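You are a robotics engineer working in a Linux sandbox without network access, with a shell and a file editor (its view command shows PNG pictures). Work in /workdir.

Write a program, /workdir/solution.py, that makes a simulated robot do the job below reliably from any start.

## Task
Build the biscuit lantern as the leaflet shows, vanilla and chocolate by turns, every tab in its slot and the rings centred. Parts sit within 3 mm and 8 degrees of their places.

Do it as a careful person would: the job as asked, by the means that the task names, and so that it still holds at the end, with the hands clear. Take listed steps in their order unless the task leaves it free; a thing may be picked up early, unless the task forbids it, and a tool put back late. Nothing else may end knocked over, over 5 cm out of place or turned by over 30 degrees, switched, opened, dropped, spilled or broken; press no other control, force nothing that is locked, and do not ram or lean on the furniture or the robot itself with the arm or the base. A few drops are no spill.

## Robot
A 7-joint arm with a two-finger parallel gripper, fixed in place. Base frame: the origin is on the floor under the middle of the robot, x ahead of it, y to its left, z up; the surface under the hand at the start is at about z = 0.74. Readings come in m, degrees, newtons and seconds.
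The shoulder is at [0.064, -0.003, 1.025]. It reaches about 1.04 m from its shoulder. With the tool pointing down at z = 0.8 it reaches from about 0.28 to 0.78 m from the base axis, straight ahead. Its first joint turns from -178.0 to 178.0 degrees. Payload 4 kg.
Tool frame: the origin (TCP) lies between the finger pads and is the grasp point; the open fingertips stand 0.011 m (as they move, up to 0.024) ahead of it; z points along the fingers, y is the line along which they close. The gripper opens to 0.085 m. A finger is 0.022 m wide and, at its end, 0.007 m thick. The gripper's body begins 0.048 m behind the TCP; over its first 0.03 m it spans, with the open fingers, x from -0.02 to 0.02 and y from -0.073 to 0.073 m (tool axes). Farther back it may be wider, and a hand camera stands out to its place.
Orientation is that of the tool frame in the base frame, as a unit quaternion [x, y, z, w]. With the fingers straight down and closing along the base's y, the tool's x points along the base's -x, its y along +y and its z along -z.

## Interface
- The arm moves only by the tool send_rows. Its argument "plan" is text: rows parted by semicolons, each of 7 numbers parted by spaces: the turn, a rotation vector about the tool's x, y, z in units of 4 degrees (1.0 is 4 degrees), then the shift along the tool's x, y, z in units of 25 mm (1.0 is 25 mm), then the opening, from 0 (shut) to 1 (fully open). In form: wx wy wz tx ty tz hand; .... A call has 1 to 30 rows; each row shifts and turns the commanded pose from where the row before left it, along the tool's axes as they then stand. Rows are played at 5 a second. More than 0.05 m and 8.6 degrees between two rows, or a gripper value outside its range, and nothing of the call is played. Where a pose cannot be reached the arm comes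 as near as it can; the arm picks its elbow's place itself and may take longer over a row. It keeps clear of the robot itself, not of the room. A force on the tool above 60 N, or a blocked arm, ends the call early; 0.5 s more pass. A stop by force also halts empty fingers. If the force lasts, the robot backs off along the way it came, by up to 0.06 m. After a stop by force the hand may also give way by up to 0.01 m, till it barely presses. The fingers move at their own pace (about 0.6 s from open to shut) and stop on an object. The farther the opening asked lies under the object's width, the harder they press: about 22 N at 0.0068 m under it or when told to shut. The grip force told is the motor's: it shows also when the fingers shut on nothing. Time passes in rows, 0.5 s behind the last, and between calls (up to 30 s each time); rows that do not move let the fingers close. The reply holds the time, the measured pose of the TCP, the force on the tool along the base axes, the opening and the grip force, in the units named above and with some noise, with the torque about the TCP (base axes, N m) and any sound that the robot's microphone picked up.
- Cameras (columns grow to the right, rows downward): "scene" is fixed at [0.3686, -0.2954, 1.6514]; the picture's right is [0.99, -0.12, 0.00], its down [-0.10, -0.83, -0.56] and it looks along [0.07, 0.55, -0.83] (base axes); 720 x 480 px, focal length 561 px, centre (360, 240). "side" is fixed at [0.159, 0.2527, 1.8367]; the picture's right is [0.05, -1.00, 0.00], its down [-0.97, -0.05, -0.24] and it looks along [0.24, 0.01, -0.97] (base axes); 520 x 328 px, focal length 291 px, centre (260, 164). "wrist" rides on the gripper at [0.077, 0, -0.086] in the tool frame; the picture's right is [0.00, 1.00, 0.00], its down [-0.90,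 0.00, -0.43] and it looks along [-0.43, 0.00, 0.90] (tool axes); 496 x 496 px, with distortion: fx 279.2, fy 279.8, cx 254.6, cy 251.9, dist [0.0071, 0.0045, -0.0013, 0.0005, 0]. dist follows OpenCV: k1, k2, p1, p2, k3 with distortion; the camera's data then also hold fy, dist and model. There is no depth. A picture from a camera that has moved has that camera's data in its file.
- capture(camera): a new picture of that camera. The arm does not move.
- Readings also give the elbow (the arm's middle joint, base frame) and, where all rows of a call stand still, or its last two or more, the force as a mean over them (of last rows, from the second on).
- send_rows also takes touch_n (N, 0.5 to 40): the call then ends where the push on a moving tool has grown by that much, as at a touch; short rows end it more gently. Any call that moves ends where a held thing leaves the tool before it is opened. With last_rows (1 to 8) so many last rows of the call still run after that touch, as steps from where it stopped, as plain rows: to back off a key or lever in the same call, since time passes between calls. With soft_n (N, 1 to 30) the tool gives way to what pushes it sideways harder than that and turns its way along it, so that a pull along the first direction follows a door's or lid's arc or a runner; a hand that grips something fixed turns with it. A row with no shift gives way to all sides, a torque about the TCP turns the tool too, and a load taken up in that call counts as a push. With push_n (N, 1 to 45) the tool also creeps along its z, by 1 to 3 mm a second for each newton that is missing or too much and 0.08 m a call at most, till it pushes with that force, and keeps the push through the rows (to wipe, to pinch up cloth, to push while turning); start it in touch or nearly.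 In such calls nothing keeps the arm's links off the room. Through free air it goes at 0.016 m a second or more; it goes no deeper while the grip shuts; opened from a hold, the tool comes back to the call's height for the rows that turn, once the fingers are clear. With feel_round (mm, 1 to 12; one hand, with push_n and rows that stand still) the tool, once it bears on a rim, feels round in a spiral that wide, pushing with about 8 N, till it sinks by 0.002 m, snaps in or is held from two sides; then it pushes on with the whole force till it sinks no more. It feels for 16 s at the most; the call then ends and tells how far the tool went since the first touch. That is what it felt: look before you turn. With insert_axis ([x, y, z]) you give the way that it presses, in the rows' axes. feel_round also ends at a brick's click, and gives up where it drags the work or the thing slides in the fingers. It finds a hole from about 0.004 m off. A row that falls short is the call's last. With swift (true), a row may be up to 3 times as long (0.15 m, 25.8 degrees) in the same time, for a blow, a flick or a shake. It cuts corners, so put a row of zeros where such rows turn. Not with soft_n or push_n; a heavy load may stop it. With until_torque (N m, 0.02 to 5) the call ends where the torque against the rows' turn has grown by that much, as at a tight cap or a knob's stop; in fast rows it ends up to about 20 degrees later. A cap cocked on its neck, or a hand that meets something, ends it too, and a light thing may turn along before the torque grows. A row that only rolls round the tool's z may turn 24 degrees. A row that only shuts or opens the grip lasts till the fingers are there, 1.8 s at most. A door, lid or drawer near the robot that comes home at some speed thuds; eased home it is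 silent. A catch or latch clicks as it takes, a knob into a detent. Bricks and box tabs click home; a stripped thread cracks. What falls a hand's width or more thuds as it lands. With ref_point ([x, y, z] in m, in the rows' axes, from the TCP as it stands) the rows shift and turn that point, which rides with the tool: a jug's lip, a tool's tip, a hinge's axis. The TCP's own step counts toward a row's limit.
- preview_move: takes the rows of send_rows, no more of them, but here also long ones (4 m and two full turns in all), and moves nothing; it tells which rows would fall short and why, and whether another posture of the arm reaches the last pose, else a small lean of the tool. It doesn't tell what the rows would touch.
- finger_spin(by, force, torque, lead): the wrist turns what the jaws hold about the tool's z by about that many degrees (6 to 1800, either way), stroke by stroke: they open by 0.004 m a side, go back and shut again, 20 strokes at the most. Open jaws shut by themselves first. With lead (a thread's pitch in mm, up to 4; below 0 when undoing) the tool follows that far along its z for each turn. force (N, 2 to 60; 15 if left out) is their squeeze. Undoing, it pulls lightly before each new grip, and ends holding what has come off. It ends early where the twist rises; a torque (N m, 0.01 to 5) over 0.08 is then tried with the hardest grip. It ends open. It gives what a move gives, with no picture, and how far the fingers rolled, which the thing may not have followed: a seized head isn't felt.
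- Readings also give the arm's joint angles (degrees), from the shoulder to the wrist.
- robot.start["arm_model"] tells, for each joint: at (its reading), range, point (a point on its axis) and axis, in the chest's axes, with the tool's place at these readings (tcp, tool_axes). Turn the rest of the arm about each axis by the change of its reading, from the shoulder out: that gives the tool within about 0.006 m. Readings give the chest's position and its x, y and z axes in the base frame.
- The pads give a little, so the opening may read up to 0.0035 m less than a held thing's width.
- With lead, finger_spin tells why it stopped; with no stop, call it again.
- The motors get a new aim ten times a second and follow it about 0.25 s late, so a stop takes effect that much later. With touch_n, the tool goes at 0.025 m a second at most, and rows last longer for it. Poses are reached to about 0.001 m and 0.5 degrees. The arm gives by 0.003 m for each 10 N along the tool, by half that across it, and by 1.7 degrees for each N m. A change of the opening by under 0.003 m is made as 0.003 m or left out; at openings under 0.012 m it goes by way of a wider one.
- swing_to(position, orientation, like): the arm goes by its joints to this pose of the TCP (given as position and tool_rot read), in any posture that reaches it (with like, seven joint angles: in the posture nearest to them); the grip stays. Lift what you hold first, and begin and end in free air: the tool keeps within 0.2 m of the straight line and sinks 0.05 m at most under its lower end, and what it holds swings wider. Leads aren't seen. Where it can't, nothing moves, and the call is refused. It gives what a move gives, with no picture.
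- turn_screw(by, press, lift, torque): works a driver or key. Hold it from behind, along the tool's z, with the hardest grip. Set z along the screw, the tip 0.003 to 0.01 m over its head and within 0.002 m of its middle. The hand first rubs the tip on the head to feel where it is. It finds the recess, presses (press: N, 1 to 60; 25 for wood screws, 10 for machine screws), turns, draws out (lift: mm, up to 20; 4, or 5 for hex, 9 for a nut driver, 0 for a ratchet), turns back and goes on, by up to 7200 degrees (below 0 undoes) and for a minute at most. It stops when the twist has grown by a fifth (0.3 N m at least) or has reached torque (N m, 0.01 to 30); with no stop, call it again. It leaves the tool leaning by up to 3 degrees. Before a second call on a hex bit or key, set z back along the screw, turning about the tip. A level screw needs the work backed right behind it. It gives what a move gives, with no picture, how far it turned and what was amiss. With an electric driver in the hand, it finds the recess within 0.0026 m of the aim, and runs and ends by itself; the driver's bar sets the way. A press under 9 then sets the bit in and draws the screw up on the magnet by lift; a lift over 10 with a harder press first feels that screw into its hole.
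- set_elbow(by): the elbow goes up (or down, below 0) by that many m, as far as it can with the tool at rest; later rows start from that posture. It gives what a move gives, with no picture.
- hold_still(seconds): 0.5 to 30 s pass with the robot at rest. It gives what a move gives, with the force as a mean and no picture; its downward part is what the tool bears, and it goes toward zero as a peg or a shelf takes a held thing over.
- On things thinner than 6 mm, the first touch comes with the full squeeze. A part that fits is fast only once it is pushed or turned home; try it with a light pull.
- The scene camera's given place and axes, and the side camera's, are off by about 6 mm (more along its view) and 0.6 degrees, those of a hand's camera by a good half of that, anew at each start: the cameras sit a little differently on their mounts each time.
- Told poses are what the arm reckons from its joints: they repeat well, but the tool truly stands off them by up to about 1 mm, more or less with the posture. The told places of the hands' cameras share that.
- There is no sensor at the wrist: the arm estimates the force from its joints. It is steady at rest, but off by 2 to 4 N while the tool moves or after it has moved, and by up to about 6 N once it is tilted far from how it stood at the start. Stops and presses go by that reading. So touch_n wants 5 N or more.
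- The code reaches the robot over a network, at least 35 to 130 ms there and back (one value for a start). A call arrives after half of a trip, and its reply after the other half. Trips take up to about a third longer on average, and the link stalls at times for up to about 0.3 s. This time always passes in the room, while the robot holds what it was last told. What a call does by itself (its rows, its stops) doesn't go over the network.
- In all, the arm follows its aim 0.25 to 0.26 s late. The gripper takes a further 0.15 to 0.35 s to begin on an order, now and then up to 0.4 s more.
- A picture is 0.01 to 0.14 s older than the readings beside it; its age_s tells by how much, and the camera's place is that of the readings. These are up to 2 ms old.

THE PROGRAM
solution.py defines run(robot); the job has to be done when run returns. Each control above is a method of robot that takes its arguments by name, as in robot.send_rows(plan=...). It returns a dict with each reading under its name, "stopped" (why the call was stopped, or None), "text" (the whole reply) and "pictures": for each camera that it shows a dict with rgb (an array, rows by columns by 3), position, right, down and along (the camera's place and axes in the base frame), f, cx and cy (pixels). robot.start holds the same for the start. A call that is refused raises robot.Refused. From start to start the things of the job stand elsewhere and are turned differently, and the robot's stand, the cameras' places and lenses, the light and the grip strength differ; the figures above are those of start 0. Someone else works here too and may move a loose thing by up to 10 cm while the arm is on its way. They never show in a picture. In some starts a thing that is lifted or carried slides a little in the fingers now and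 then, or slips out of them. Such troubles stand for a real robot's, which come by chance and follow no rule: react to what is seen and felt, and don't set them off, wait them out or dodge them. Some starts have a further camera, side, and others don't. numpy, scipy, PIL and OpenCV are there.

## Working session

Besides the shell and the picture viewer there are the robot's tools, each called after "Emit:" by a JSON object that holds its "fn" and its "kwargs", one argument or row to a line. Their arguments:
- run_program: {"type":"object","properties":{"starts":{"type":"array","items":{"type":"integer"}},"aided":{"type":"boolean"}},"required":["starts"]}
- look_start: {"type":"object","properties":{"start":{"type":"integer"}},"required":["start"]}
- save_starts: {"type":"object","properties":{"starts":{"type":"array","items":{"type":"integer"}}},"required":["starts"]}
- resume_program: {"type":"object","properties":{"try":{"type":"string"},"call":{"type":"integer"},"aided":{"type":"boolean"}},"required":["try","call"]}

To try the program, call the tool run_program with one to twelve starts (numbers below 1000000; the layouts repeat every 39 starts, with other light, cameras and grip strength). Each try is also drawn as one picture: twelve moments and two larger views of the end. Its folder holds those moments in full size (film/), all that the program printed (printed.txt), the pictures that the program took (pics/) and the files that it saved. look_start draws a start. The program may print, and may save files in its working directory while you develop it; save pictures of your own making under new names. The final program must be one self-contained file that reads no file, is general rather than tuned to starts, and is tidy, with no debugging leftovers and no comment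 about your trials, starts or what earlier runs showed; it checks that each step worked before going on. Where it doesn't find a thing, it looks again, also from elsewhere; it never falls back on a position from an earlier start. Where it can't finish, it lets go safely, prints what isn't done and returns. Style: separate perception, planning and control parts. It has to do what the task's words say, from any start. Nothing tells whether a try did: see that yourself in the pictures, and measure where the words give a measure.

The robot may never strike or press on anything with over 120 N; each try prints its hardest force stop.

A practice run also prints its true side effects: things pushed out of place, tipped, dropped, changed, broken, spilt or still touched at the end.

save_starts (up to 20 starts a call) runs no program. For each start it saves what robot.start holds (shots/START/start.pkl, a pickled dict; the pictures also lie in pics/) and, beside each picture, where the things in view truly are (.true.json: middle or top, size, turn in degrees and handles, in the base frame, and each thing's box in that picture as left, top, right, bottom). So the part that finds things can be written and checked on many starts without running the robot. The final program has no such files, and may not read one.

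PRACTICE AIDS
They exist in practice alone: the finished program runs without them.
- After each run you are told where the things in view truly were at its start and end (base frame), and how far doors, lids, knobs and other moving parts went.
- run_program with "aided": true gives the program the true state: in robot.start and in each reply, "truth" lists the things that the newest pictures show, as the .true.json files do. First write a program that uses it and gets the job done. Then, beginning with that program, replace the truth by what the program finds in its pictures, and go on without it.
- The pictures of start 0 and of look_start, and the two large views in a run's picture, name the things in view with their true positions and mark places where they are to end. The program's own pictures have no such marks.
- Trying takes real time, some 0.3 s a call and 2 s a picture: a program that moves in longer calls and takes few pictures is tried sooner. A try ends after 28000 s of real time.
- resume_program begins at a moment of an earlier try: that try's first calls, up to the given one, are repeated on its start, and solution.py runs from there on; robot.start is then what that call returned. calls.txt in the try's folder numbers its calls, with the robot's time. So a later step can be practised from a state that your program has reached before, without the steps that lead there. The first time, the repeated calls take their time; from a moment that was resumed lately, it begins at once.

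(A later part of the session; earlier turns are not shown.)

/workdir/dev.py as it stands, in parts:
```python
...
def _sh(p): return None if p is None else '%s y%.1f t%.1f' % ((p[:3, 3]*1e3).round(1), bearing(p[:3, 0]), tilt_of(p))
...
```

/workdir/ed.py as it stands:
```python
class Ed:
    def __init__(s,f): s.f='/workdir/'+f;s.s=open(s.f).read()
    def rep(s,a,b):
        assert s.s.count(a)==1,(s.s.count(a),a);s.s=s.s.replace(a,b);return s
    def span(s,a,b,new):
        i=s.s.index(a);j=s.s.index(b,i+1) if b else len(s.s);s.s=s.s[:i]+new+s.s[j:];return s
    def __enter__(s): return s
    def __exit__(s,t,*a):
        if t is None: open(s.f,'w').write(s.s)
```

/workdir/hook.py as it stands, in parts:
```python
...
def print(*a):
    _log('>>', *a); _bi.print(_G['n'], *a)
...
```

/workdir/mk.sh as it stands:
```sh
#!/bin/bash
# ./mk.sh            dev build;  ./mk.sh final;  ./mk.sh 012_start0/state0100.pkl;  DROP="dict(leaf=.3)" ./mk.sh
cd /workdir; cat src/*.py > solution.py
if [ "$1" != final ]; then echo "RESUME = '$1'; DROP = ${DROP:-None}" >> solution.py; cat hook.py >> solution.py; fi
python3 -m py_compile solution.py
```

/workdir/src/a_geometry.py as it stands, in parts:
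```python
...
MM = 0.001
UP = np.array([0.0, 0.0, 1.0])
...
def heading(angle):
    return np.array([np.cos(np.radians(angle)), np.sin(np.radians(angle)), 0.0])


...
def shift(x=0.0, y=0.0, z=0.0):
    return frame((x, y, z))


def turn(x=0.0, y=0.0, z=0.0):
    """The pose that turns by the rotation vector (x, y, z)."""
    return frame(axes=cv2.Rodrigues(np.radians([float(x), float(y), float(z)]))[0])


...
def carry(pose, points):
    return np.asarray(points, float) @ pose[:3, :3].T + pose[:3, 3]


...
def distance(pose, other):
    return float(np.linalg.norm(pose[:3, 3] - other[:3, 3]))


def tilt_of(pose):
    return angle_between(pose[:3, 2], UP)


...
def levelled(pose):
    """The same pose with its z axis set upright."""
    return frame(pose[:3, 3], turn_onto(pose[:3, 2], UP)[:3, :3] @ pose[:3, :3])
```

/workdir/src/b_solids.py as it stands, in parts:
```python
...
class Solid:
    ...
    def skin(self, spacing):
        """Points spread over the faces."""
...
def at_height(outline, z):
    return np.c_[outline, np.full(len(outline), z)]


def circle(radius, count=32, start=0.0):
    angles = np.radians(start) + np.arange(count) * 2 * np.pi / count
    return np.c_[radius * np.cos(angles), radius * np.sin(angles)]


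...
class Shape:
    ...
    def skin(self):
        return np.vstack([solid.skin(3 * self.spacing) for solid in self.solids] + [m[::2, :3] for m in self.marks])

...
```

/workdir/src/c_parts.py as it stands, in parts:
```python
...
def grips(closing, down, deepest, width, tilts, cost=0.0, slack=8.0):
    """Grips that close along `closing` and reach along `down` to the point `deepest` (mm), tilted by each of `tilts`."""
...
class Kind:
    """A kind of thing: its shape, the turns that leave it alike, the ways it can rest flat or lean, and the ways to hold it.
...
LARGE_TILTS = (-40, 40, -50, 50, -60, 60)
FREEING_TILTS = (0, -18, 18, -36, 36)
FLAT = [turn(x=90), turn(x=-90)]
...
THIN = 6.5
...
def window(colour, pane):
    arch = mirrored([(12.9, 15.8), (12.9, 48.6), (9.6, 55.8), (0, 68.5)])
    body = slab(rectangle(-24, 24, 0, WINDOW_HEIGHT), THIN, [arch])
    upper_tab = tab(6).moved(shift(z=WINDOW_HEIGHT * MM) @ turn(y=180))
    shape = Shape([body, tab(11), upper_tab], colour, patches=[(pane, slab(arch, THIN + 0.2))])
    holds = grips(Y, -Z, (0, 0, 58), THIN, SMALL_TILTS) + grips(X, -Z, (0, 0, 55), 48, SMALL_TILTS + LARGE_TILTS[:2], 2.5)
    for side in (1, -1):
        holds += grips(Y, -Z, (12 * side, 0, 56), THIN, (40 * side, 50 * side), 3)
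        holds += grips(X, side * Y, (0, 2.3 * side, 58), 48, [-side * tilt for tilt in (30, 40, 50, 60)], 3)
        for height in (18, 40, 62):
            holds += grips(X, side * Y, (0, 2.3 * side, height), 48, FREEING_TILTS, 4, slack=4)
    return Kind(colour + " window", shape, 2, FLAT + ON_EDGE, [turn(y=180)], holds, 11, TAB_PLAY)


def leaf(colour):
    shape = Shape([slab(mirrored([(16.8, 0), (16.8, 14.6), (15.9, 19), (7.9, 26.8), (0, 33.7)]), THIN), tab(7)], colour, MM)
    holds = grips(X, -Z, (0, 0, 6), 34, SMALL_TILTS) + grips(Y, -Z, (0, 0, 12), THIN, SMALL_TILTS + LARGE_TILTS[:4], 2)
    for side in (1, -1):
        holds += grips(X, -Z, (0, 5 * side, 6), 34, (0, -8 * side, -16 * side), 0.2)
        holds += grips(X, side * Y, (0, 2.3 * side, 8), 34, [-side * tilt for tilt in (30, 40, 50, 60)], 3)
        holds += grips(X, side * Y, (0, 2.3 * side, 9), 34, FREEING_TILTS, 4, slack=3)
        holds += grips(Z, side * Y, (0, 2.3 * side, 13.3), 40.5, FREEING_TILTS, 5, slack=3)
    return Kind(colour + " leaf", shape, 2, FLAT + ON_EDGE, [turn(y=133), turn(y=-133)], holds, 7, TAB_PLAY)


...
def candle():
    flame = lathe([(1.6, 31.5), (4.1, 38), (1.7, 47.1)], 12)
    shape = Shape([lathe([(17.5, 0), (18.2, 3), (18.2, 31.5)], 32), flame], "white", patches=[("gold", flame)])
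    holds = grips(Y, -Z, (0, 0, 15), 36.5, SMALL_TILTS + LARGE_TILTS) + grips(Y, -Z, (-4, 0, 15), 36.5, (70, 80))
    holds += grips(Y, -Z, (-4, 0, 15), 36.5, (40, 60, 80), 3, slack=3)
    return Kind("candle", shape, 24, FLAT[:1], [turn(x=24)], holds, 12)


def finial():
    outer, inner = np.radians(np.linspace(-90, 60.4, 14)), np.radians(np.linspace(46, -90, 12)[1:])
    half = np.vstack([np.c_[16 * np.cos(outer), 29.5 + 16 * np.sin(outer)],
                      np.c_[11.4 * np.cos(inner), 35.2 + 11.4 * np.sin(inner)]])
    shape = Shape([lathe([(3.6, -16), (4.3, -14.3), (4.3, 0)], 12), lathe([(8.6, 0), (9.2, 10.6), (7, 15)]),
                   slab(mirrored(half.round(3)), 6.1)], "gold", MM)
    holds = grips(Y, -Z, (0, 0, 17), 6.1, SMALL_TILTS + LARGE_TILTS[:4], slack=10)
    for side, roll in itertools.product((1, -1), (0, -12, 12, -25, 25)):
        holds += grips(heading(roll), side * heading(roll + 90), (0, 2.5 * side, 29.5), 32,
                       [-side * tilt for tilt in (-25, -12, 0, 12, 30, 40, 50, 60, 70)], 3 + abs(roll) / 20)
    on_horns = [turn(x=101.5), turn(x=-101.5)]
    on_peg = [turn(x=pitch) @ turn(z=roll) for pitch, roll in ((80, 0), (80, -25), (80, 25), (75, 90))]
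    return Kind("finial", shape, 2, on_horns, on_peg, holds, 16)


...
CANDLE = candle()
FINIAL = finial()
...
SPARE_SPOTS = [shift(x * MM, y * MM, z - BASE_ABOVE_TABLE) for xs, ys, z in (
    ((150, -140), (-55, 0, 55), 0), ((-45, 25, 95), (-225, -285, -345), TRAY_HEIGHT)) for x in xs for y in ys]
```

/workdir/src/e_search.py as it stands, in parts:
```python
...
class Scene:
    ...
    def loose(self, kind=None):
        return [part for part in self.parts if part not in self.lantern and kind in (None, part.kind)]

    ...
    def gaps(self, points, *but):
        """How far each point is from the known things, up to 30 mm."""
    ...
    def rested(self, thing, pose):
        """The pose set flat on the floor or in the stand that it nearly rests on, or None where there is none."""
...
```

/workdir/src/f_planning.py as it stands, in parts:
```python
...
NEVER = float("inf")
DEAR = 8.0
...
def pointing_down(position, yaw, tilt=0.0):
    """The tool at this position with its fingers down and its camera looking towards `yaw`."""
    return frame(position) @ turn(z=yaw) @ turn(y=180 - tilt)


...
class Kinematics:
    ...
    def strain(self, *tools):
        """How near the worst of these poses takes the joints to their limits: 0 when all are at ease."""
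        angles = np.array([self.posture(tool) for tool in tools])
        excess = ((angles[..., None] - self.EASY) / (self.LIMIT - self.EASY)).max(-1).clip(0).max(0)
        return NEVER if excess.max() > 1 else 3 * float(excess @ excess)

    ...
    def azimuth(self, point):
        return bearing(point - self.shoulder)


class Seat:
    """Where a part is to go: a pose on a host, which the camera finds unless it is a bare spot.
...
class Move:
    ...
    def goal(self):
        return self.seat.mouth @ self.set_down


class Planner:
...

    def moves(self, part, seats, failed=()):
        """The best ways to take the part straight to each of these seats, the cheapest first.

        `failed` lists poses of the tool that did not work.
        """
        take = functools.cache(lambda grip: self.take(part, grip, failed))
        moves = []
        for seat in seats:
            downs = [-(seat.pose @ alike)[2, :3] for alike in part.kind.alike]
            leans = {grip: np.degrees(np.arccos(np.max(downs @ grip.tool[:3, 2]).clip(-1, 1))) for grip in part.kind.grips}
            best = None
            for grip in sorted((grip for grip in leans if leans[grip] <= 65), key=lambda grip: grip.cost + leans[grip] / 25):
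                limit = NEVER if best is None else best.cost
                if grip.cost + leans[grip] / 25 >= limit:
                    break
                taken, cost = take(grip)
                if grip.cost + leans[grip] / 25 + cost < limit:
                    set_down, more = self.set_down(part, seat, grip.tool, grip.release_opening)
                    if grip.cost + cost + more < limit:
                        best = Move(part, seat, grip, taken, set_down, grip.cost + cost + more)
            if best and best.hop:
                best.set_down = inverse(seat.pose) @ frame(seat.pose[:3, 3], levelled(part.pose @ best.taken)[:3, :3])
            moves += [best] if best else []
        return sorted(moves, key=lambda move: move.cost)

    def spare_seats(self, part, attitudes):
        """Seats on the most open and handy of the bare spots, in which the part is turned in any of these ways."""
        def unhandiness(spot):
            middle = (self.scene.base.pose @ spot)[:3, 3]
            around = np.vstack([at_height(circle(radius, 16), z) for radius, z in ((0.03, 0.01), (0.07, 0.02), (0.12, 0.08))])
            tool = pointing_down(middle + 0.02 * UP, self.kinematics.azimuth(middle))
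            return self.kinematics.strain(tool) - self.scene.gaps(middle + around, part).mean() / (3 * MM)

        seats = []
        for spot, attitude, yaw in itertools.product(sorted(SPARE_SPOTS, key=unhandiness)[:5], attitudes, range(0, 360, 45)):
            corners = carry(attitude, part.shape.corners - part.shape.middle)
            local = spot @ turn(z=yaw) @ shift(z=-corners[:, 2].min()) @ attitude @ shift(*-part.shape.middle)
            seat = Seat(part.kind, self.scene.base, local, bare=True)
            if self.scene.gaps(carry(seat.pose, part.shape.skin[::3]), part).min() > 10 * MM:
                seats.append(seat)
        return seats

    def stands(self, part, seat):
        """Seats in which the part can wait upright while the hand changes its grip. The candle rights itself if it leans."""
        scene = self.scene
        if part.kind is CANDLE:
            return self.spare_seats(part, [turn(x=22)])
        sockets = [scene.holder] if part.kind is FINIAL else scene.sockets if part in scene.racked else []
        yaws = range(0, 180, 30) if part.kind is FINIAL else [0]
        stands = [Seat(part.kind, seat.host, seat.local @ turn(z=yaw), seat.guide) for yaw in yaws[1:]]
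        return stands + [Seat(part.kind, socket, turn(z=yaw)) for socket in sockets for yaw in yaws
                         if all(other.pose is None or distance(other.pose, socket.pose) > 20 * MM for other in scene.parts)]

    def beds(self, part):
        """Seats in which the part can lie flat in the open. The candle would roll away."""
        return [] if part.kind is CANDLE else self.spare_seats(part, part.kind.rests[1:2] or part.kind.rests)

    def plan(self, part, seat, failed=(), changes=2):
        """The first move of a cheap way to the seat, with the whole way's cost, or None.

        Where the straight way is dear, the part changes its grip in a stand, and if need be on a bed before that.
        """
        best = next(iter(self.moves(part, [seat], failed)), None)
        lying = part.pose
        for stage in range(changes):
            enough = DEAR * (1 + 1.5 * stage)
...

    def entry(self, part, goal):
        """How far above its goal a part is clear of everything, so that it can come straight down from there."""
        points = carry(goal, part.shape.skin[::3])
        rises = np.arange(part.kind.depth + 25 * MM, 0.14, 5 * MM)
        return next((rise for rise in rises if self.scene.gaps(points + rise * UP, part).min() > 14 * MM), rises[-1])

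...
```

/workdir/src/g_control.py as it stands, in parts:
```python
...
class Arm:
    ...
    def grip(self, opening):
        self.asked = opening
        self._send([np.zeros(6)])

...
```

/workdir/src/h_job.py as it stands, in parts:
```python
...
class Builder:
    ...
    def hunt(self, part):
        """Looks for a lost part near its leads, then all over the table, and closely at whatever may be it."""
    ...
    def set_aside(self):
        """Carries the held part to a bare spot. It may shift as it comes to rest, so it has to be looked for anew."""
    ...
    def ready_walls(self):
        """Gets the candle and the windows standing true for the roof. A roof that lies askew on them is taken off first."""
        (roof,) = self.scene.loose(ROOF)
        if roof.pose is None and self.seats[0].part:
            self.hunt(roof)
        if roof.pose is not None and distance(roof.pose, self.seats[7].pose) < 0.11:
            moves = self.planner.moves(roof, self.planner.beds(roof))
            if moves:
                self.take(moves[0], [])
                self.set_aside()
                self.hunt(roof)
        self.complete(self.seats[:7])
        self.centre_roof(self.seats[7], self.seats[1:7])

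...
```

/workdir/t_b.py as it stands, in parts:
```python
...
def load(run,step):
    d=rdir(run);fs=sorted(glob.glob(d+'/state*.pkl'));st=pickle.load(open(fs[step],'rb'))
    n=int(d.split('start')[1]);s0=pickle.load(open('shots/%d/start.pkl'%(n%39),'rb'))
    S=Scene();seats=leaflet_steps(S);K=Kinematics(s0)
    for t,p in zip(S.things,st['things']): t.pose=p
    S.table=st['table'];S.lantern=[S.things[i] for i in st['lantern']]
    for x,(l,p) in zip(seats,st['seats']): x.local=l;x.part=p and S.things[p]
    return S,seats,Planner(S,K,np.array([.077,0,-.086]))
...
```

```bash
cd /workdir && export OMP_NUM_THREADS=1 && cat > /tmp/e.py <<'E'
from ed import Ed
with Ed('src/c_parts.py') as e:
    e.span('''    for side in (1, -1):
        holds += grips(Y, -Z, (12''','''    return Kind(colour + " window"''','''    holds += grips(Y, -Z, (12, 0, 56), THIN, (40, 50), 3) + grips(X, Y, (0, 2.3, 58), 48, RAISING_TILTS, 3)
    for height in (18, 40, 62):
        holds += grips(X, Y, (0, 2.3, height), 48, FREEING_TILTS, 4, slack=4)
''')
    e.span('''    for side in (1, -1):
        holds += grips(X, -Z, (0, 5''','''    return Kind(colour + " leaf"''','''    holds += grips(X, -Z, (0, 5, 6), 34, (0, -8, -16), 0.2) + grips(X, Y, (0, 2.3, 8), 34, RAISING_TILTS, 3)
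    holds += grips(X, Y, (0, 2.3, 9), 34, FREEING_TILTS, 4, slack=3) + grips(Z, Y, (0, 2.3, 13.3), 40.5, FREEING_TILTS, 5, slack=3)
''')
    e.span('''    for side, roll in itertools.product((1, -1)''','''    on_horns =''','''    for roll in (0, -12, 12, -25, 25):
        holds += grips(heading(roll), heading(roll + 90), (0, 2.5, 29.5), 32, (25, 12, 0, -12, *RAISING_TILTS, -70), 3 + abs(roll) / 20)
''')
    e.rep('''FREEING_TILTS = (''','''RAISING_TILTS = (-30, -40, -50, -60)
FREEING_TILTS = (''')
    e.rep('''36.5, (70, 80))
    holds += grips(Y, -Z, (-4, 0, 15), 36.5, (40, 60, 80), 3, slack=3)''','''36.5, (70, 80))
    holds += grips(Y, -Z, (-5, 0, 15), 36.5, (40, 60, 80, 88, 96), 3, slack=4)''')
with Ed('src/f_planning.py') as e:
    e.span('''    def moves(self, part, seats, failed=()):''','''        moves = []
        for seat in seats:''','''    def takes(self, part, failed=()):
        """How to take the part as it lies, by grip. `failed` lists poses of the tool that did not work."""
        return functools.cache(lambda grip: self.take(part, grip, failed))

    def moves(self, part, seats, take):
        """The best ways to take the part straight to each of these seats, the cheapest first."""
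''')
    e.span('''    def spare_seats(self''','''    def entry(self, part, goal):''','''    def spare_seats(self, part, attitudes):
        """For each bare spot, the most open and handy first: clear seats on it with the part turned in any of these ways."""
        def unhandiness(spot):
            middle = (self.scene.base.pose @ spot)[:3, 3]
            around = np.vstack([at_height(circle(radius, 16), z) for radius, z in ((0.03, 0.01), (0.07, 0.02), (0.12, 0.08))])
            tool = pointing_down(middle + 0.02 * UP, self.kinematics.azimuth(middle))
            return self.kinematics.strain(tool) - self.scene.gaps(middle + around, part).mean() / (3 * MM)

        def seat_on(spot, attitude):
            foot = carry(attitude, part.shape.corners - part.shape.middle)[:, 2].min()
            return Seat(part.kind, self.scene.base, spot @ shift(z=-foot) @ attitude @ shift(*-part.shape.middle), bare=True)

        for spot in sorted(SPARE_SPOTS, key=unhandiness):
            seats = [seat_on(spot, turn(z=yaw) @ attitude) for attitude in attitudes for yaw in range(0, 360, 45)]
            yield [seat for seat in seats if self.scene.gaps(carry(seat.pose, part.shape.skin[::3]), part).min() > 10 * MM]

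    def stands(self, part, seat):
        """Groups of seats in which the part can wait upright for another grip. The candle rights itself from a lean."""
        scene = self.scene
        if part.kind is CANDLE:
            return itertools.chain(*(self.spare_seats(part, [turn(x=lean)]) for lean in (22, 35)))
        sockets = [scene.holder] if part.kind is FINIAL else scene.sockets if part in scene.racked else []
        yaws = range(0, 180, 30) if part.kind is FINIAL else [0]
        stands = [Seat(part.kind, seat.host, seat.local @ turn(z=yaw), seat.guide) for yaw in yaws[1:]]
        return [stands + [Seat(part.kind, socket, turn(z=yaw)) for socket in sockets for yaw in yaws
                          if all(other.pose is None or distance(other.pose, socket.pose) > 20 * MM for other in scene.parts)]]

    def beds(self, part):
        """Groups of seats in which the part can lie flat in the open. The candle would roll away."""
        return [] if part.kind is CANDLE else self.spare_seats(part, part.kind.rests[1:2] or part.kind.rests)

    def aside(self, part):
        """A move of the part to a bed, or None."""
        take = self.takes(part)
        return next((move for beds in self.beds(part) for move in self.moves(part, beds, take)), None)

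    def plan(self, part, seat, failed=(), changes=2):
        """The first move of a cheap way to the seat, with the whole way's cost, or None.

        Where the straight way is dear, the grip is changed in a stand, and if need be on a bed before that.
        """
        lying, take = part.pose, self.takes(part, failed)
        best = next(iter(self.moves(part, [seat], take)), None)
        for stage in range(changes):
            enough = DEAR * (1 + 1.5 * stage)
            if best and best.cost < enough:
                break
            for first in (move for seats in (self.beds(part) if stage else self.stands(part, seat))
                          for move in self.moves(part, seats, take)):
                if best is None or first.cost + 1 < best.cost:
                    part.pose = first.goal if stage else levelled(first.goal)
                    rest = self.plan(part, seat, changes=stage)
                    part.pose = lying
                    first.cost += rest.cost + 1 if rest else NEVER
                    if first.cost < (best.cost if best else NEVER):
                        best = first
                if best and best.seat is not seat and best.cost < enough + DEAR * (0.5 + stage):
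                    break
        return best

''')
with Ed('src/h_job.py') as e:
    e.rep('''        if roof.pose is not None and distance(roof.pose, self.seats[7].pose) < 0.11:
            moves = self.planner.moves(roof, self.planner.beds(roof))
            if moves:
                self.take(moves[0], [])
                self.set_aside()
                self.hunt(roof)
''','''        if roof.pose is not None and distance(roof.pose, self.seats[7].pose) < 0.11 and (move := self.planner.aside(roof)):
            self.take(move, [])
            self.set_aside()
            self.hunt(roof)
''')
E
python3 - < /tmp/e.py; cat > /tmp/e2.py <<'E'
from t_b import *
from dev import _sh
for run,pose in (('023_start13',None),('023_start37',None),('023_start21',None)):
    S,seats,P=load(run,0);c=S.loose(CANDLE)[0];p0=S.rested(c,c.pose);mid=carry(p0,[0,0,.016])
    for yaw in range(0,360,45):
        c.pose=shift(*mid)@turn(z=yaw)@shift(*-mid)@p0;t=time.time();m=P.plan(c,seats[0])
        print(run,yaw,m and (float(round(m.cost,1)),m.seat.bare,_sh(m.goal),round(180-tilt_of(m.pick)),round(180-tilt_of(m.goal@m.grip.tool))),'%.0fs'%(time.time()-t),flush=True)
E
(timeout 560 python3 - < /tmp/e2.py > o1.txt 2>&1 &  timeout 560 python3 t_b.py 6 021_start28:3 021_start28:6 021_start28:17 > o2.txt 2>&1; wait); cat o1.txt o2.txt
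```

```text
023_start13 0 (5.1, True, '[463.1 110.6 746.9] y-76.8 t22.0', 30, 42) 5s
023_start13 45 (5.8, True, '[469.4  95.5 746.9] y-58.0 t22.0', 25, 52) 4s
023_start13 90 (7.4, True, '[469.4  95.5 746.9] y-89.9 t22.0', 20, 48) 5s
023_start13 135 (5.2, True, '[469.4  95.5 746.9] y-89.9 t22.0', 25, 48) 5s
023_start13 180 (5.1, True, '[469.4  95.5 746.9] y-89.9 t22.0', 25, 48) 5s
023_start13 225 (5.3, False, '[619.5  49.6 752.3] y75.1 t0.0', 50, 40) 1s
023_start13 270 (5.2, True, '[463.1 110.6 746.9] y103.2 t22.0', 33, 42) 5s
023_start13 315 (5.2, True, '[463.1 110.6 746.9] y-76.8 t22.0', 33, 42) 4s
023_start37 0 (6.7, True, '[420.5  96.9 746.2] y-58.1 t22.0', 10, 61) 4s
023_start37 45 (5.3, True, '[420.5  96.9 746.2] y-90.0 t22.0', 25, 48) 4s
023_start37 90 (4.8, True, '[426.8 112.  746.2] y-135.0 t22.0', 30, 38) 7s
023_start37 135 (4.6, False, '[570.5  50.8 751.6] y-120.0 t0.0', 58, 32) 2s
023_start37 180 (6.2, True, '[414.3 112.  746.2] y103.1 t22.0', 25, 52) 4s
023_start37 225 (9.4, True, '[420.5  96.9 746.2] y-58.1 t22.0', 18, 61) 3s
023_start37 270 (7.9, True, '[420.5  96.9 746.2] y-58.1 t22.0', 10, 61) 3s
023_start37 315 (6.4, True, '[420.5  92.2 749.7] y-90.0 t35.0', 10, 45) 4s
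023_start21 0 (6.2, True, '[278.7   5.3 746.1] y0.1 t22.0', 33, 38) 6s
023_start21 45 (8.4, True, '[553.6  11.9 746.1] y103.2 t22.0', 18, 61) 17s
023_start21 90 (9.4, True, '[553.6  11.9 746.1] y103.2 t22.0', 18, 61) 17s
023_start21 135 (10.1, True, '[553.6  11.9 746.1] y103.2 t22.0', 10, 61) 16s
023_start21 180 (7.3, True, '[276.1  11.5 746.1] y28.9 t22.0', 20, 49) 7s
023_start21 225 (8.1, True, '[276.1  11.5 746.1] y28.9 t22.0', 25, 49) 5s
023_start21 270 (9.7, True, '[269.8  14.1 746.1] y42.9 t22.0', 25, 56) 5s
023_start21 315 (6.8, True, '[278.7   5.3 746.1] y0.1 t22.0', 33, 38) 6s
021_start28 vanilla window [-49. 114.  -9.] bare 19.2 1s
021_start28 vanilla window [-32.  97.  -7.] bare 21.5 1s
021_start28 vanilla window [-138.  388.   -8.] direct 10.6 0s
021_start28 vanilla window [-103.  317.   -3.] nogrip None 0s
021_start28 vanilla window [-110.  114.  -15.] nogrip None 0s
021_start28 vanilla window [-133.  331.   -8.] bare 22.8 1s
021_start28 chocolate window [  6. 112.  -3.] stand 14.1 1s
021_start28 chocolate window [ 20.  96. -13.] nogrip None 0s
021_start28 chocolate window [-75. 385.   1.] bare 24.4 1s
021_start28 chocolate window [ -3. 169.  -5.] stand 14.4 1s
021_start28 chocolate window [ -4. 152.   0.] bare 19.7 1s
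021_start28 chocolate window [-41. 314.  -1.] stand 13.8 1s
021_start28 chocolate leaf [  8. 111. -20.] stand 13.7 9s
021_start28 chocolate leaf [ 52. 190.  -3.] bare 22.9 7s
021_start28 chocolate leaf [ -3.  95. -14.] bare 22.8 9s
021_start28 chocolate leaf [-10. 381.  -3.] bare 27.1 5s
021_start28 chocolate leaf [  1. 167. -10.] stand 15.4 9s
021_start28 chocolate leaf [ -8. 151. -10.] bare 26.2 5s
```

```bash
cd /workdir && awk '$1>=40 && $1<=215' runs/023_start21/log.txt | cut -c1-190 | grep -v "route\|settle" | head -90; echo; awk '$1>=285 && $1<=312' runs/023_start25/log.txt | cut -c1-200
```

```text
 42  118  track True 0.62/0.62 0.68/0.71 0.54/0.56 0.68/0.73 [(0.69, 0.68)] [0.7 -0.3 -1.4 0.0 -0.2 -0.0] T[-1.6 -1.5 -1.2] y0 t90
 44  119  track True 0.50/0.45 0.59/0.60 0.69/0.67 [(0.66, 0.69)] [0.2 -0.1 1.0 -0.0 -0.7 0.0] T[-1.2 -0.5 -1.3] y-1 t90
 46  124  feel True [-0.0 0.3 -0.0 -0.2 -0.0 0.1]
 47  125  shut 0.0>36.4/23.0
 48  127    load 36.4/23.0
 49  133 >> INJECT drop candle 0.53 [ 415.8 -122.2  821.4] y42.2 t64.9
 51  136  shut 0.0>0.0/15.7
 51  136    load 0.0/15.7
 52  137 >> Trying again: the candle slipped out of the fingers.
 58  156  swing True [-15.9   5.3  -5.3 127.6  13.9  34.7 139.9] [-10.88   5.16  -0.   127.59  12.77  34.74 141.17]
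 59  156  find candle 3 [(0.7, '[ 485.2 -189.8  756. ] y145.7 t88.9'), (0.25, '[437.6 -92.6 780. ] y-50.8 t115.1')]  T[ 1.  -1.5 -1.5] y1 t90 4.2s
 59  156 CHOOSE candle [ 485.2 -189.8  756. ] y145.7 t88.9 w36 cost 8.3 lean 29/60 [  82   25   63 -150] [108  51  67  11]  17.5s
 62  190  track True 0.23/0.26 0.21/0.23 0.68/0.67 0.68/0.66 [(0.63, 0.68)] [-1.0 -2.1 -0.1 -1.3 3.4 2.8] T[-0.1 -0.4 -1.2] y0 t90
 64  191  track True 0.70/0.67 0.72/0.69 [(0.68, 0.72)] [-0.7 0.9 -1.5 0.1 -5.0 2.1] T[-0.6 -2.  -4. ] y-6 t90
 66  196  feel True [-0.7 -0.4 -0.5 -0.3 0.1 -0.1]
 67  198  shut 0.0>36.7/22.6
 68  200    load 36.7/22.9
 71  212  held 0.68/0.65 [-1.2 0.7 -0.9 -0.8 0.3 -0.0] dent 0.1 0.6s T[ 0.3 -4.6 -0.9] y7 t1
 71  212  follow True 0.81/0.77 [0.6 -0.4 0.1 0.0 0.0 -0.1] T?
 73  215  feel True left 14.8
 74  215  held 0.67/0.66 [0.1 0.6 -1.4 -0.9 3.1 -0.5] dent 0.2 0.6s T[ 0.3 -5.5 -1.9] y7 t1
 74  215  follow True 0.74/0.52 [-0.1 -1.4 0.4 0.0 0.0 -0.1] T?
 77  220    stop send_rows stopped in row 6: the force on the tool changed by as much as was asked; th [2.7, 0.9, 2.8] 0.0367 22.7
 77  220  feel False left 11.6
 78  221  shut 0.0>36.7/22.5
 79  221  held 0.52/0.53 [-0.1 1.0 -0.6 -0.7 -0.0 1.7] dent 0.1 0.6s T[ 0.6 -4.7 -1.9] y6 t3
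 83  226    stop send_rows stopped in row 6: the force on the tool changed by as much as was asked; th [1.6, 0.2, 3.9] 0.0367 22.8
 83  226  feel False left 10.7
 84  227  shut 0.0>36.7/22.4
 85  227  held 0.49/0.47 [-0.6 1.0 -0.5 -0.5 2.7 2.0] dent 0.2 0.5s T[ 0.3 -6.1 -2.2] y5 t2
 89  233    stop send_rows stopped in row 5: the force on the tool changed by as much as was asked; th [2.2, 1.3, 4.4] 0.0367 22.5
 89  233  feel False left 11.8
 90  233  shut 0.0>36.7/22.7
 91  233  held 0.62/0.64 [-1.4 1.1 0.2 -1.1 0.3 0.5] dent 0.3 0.6s T[ 0.3 -6.5 -1.1] y6 t4
 93  235  held 0.59/0.58 [-0.1 1.0 -0.4 -1.1 -0.1 0.2] dent 0.4 0.6s T[ 1.1 -4.9 -1.4] y7 t4
 93  235  follow True 0.58/0.45 [-0.4 -0.1 -0.2 0.0 -0.0 0.2] T?
 95  238    stop send_rows stopped in row 5: the force on the tool changed by as much as was asked; th [0.4, 1.5, 3.3] 0.0367 22.6
 95  238  feel False left 10.6
 96  239  shut 0.0>36.7/22.5
 97  239  held 0.49/0.48 [-3.0 1.2 0.1 -0.9 -9.4 2.0] dent 0.4 0.6s T[ 0.5 -2.6 -0. ] y6 t1
100  244    stop send_rows stopped in row 5: the force on the tool changed by as much as was asked; th [1.7, 0.1, 5.4] 0.0367 22.3
100  244  feel False left 11.3
101  245  shut 0.0>36.7/22.8
102  245  held 0.64/0.63 [0.9 -0.1 -1.7 0.1 4.4 -0.5] dent 0.4 0.6s T[ 0.6 -2.4 -0.9] y6 t10
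106  250    stop send_rows stopped in row 5: the force on the tool changed by as much as was asked; th [0.2, -0.1, 4.6] 0.0367 22.8
106  250  feel False left 12.2
107  251  shut 0.0>36.7/22.8
108  251  held 0.62/0.62 [0.2 0.2 1.5 -0.2 -5.2 0.0] dent 0.4 0.6s T[ 0.1 -1.9 -1.8] y6 t6
113  258    stop send_rows stopped in row 6: the force on the tool changed by as much as was asked; th [0.7, -0.6, 4.0] 0.0367 22.7
113  258  feel False left 10.7
114  259  shut 0.0>36.7/22.6
115  259  held 0.72/0.72 [1.8 -0.4 -1.4 0.3 7.7 -1.2] dent 0.2 0.6s T[ 0.1 -3.6 -1.6] y5 t14
119  265    stop send_rows stopped in row 5: the force on the tool changed by as much as was asked; th [2.0, 0.1, 4.2] 0.0367 22.8
119  265  feel False left 11.1
120  266  shut 0.0>36.7/22.4
121  266  held 0.50/0.49 [0.1 0.2 -0.1 -0.2 0.3 0.2] dent 0.3 0.6s T[ 0.7 -3.  -0.8] y5 t2
123  267  held 0.49/0.49 [-1.0 0.1 -0.2 -0.1 0.1 -0.1] dent 0.4 0.6s T[ 0.9 -2.8  0.4] y5 t2
123  267  follow True 0.76/0.67 [0.3 0.9 -0.1 -0.0 0.0 -0.2] T?
127  273    stop send_rows stopped in row 5: the force on the tool changed by as much as was asked; th [1.8, 0.7, 4.4] 0.0367 22.5
127  273  feel False left 12.2
128  274  shut 0.0>36.7/21.7
129  274  held 0.70/0.68 [1.2 -0.1 -1.5 0.2 6.2 -0.6] dent 0.2 0.6s T[ 0.5 -3.4 -0.4] y5 t10
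135  282    stop send_rows stopped in row 5: the force on the tool changed by as much as was asked; th [0.9, 1.3, 4.7] 0.0367 22.6
135  282  feel False left 11.9
136  283  shut 0.0>36.7/22.7
137  283  held 0.55/0.54 [-0.1 0.2 1.5 -0.2 -5.1 0.1] dent 0.3 0.7s T[ 0.1 -1.8 -1.7] y5 t4
143  291    stop send_rows stopped in row 7: the force on the tool changed by as much as was asked; th [0.1, 0.5, 3.0] 0.0367 23.1
143  291  feel False left 9.4
144  292  shut 0.0>36.7/22.7
145  292  held 0.49/0.53 [-0.7 0.3 -0.5 -0.3 0.3 0.5] dent 0.2 0.6s T[ 0.5 -3.2 -0.4] y4 t15
148  297    stop send_rows stopped in row 5: the force on the tool changed by as much as was asked; th [0.4, 0.3, 3.8] 0.0367 22.7
148  297  feel False left 12.8
149  298  shut 0.0>36.7/22.8
150  298  held 0.68/0.67 [1.2 -0.2 -1.5 0.3 6.1 -0.5] dent 0.3 0.6s T[ 0.6 -3.5 -0.6] y5 t10
154  303    stop send_rows stopped in row 4: the force on the tool changed by as much as was asked; th [1.4, -0.2, 4.8] 0.0367 23.0
154  303  feel False left 11.8
155  304  shut 0.0>36.7/22.4
156  304  held 0.56/0.56 [2.1 0.1 1.3 -0.1 0.0 0.7] dent 0.2 0.6s T[ 0.4 -3.1 -3.2] y5 t4
160  310    stop send_rows stopped in row 6: the force on the tool changed by as much as was asked; th [0.3, 0.0, 5.1] 0.0367 22.7
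160  310  feel False left 9.8
161  311  shut 0.0>36.7/22.7
162  311  held 0.63/0.61 [-1.2 0.6 0.8 -0.6 -2.1 0.6] dent 0.3 0.6s T[ 0.9 -3.5 -0.1] y6 t10
165  315    stop send_rows stopped in row 7: the force on the tool changed by as much as was asked; th [0.1, 1.3, 3.7] 0.0367 22.3
165  315  feel False left 9.8
166  316  shut 0.0>36.7/22.6
167  316  held 0.46/0.49 [-0.2 0.2 -0.3 -0.2 0.3 0.2] dent 0.3 0.7s T[ 0.1 -2.6 -0.6] y5 t12
168  318 >> Trying again: the candle does not go into its seat.
171  335    stop send_rows stopped in row 19: the force on the tool changed by as much as was asked; t [-0.4, 0.4, 4.9] 0.0367 22.3
171  335  feel False left 2.0
173  338 CHOOSE candle [ 483.1 -189.   756.2] y-30.7 t90.4 w36 cost 11.3 lean 17/10 [106  33  31  19] [102  17  36  84] DETOUR 11.2s

285  469  held 0.78/0.78 [0.5 -0.8 0.1 -0.1 -0.0 0.2] dent 0.3 0.4s T[ 0.2 -0.3 -1.5] y-1 t0
288  473  follow True 0.71/0.73 [0.0 0.1 -0.4 -0.0 0.0 -0.1] T?
288  473  seated chocolate window True 0.86/0.85 0.87/0.83 [-0.1 0.3 0.0 -0.0 0.0 0.1] T[ 0.1  0.4 -1. ] y-1 t0
293  484  follow True 0.72/0.76 [0.0 0.1 0.6 -0.0 0.0 -0.0] T?
293  484  seated candle True 0.75/0.74 0.87/0.81 [0.3 0.7 -0.0 0.0 0.0 0.0] T[ 0.7  0.3 -1.3] y0 t0
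293  484  seated vanilla window True 0.90/0.90 0.90/0.88 [-0.5 -0.1 -0.3 -0.0 -0.0 -0.1] T[-0.5 -0.4 -0.7] y-0 t0
293  484  seated vanilla window True 0.79/0.82 0.82/0.83 [-0.4 0.1 -0.1 0.0 -0.0 0.4] T[-0.2  0.3 -0.3] y-1 t0
293  484  seated vanilla window True 0.88/0.90 0.89/0.87 [0.4 -0.0 -0.3 0.0 -0.0 0.0] T[-0.6 -0.4 -0.6] y0 t0
293  484  seated chocolate window True 0.86/0.82 0.88/0.84 [0.1 0.0 -0.3 0.0 -0.0 0.4] T[-0.1  0.1 -0.5] y0 t0
293  484  seated chocolate window True 0.82/0.76 0.83/0.80 [-0.3 -0.5 -0.0 -0.0 -0.0 0.2] T[-0.3 -0.7 -0.2] y0 t0
293  484  seated chocolate window True 0.86/0.85 0.88/0.86 [-0.5 0.1 -0.4 -0.0 0.0 0.2] T[-0.2  0.2 -0.8] y-1 t0
293  484 ==== STEP 7 roof
293  484 CHOOSE roof [368.7 291.6 763.1] y-72.8 t0.0 w46 cost 0.6 lean 0/0 [113   0  28 -21] [104   0  46  27]  0.5s
296  492  track True 0.94/0.95 0.94/0.94 0.94/0.94 0.94/0.95 [(0.8, 0.94)] [-0.5 -0.6 -0.1 -0.0 0.0 0.0] T[-0.  -0.1 -1. ] y-30 t0
298  494  track False 0.59/0.45 0.58/0.46 0.58/0.46 0.18/0.18 [(0.0, 0.18)] [0.0 0.0 0.0 0.0 0.0 0.0] T[-11.  -68.1  -1. ] y29 t0
298  494 >> Trying again: the roof was not where it was seen.
305  517  find roof 3 [(0.83, '[379.7 360.3 762.2] y108.1 t0.0'), (0.83, '[379.7 360.3 762.2] y-71.9 t0.0')]  T[ 0.7  0.3 -1.8] y-30 t0 3.8s
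305  517 CHOOSE roof [379.7 360.3 762.2] y108.1 t0.0 w46 cost 0.6 lean 0/0 [90  0 42 89] [104   0  46  27]  4.7s
308  533  track True 0.93/0.94 0.93/0.94 0.93/0.94 0.93/0.94 [(0.81, 0.93)] [-0.3 0.6 0.8 0.0 0.0 -0.0] T[ 0.3 -0.2 -1. ] y-30 t0
310  535  track True 0.91/0.93 0.90/0.91 0.90/0.91 0.93/0.95 [(0.8, 0.93)] [0.1 0.2 -0.2 -0.0 -0.0 0.0] T[ 0.1 -0.1 -1.2] y-30 t0
311  536  settle [-0.6 0.2 -0.4 0.1 0.1 -0.0]
312  539  feel True [-0.1 0.5 -0.6 -0.1 0.1 0.0]
```

```bash
cd /workdir && DROP="dict(leaf=.15,window=.15,ring=.2,roof=.3,candle=.3,finial=.4)" ./mk.sh && cat > sm.sh <<'E'
#!/bin/bash
# short story of a run
for d in "$@"; do for f in runs/$d*/log.txt; do echo "== $f"; grep -E ">>|BARE|DETOUR|HOP|END|thud|crack|Traceback|Error" $f | cut -c1-170 | uniq -f2 -c | sed 's/^ *//' ; done; done
E
chmod +x sm.sh; rm -rf runs/00[1-9]*/pics runs/01[0-7]*/pics
```

```text
(no output)
```

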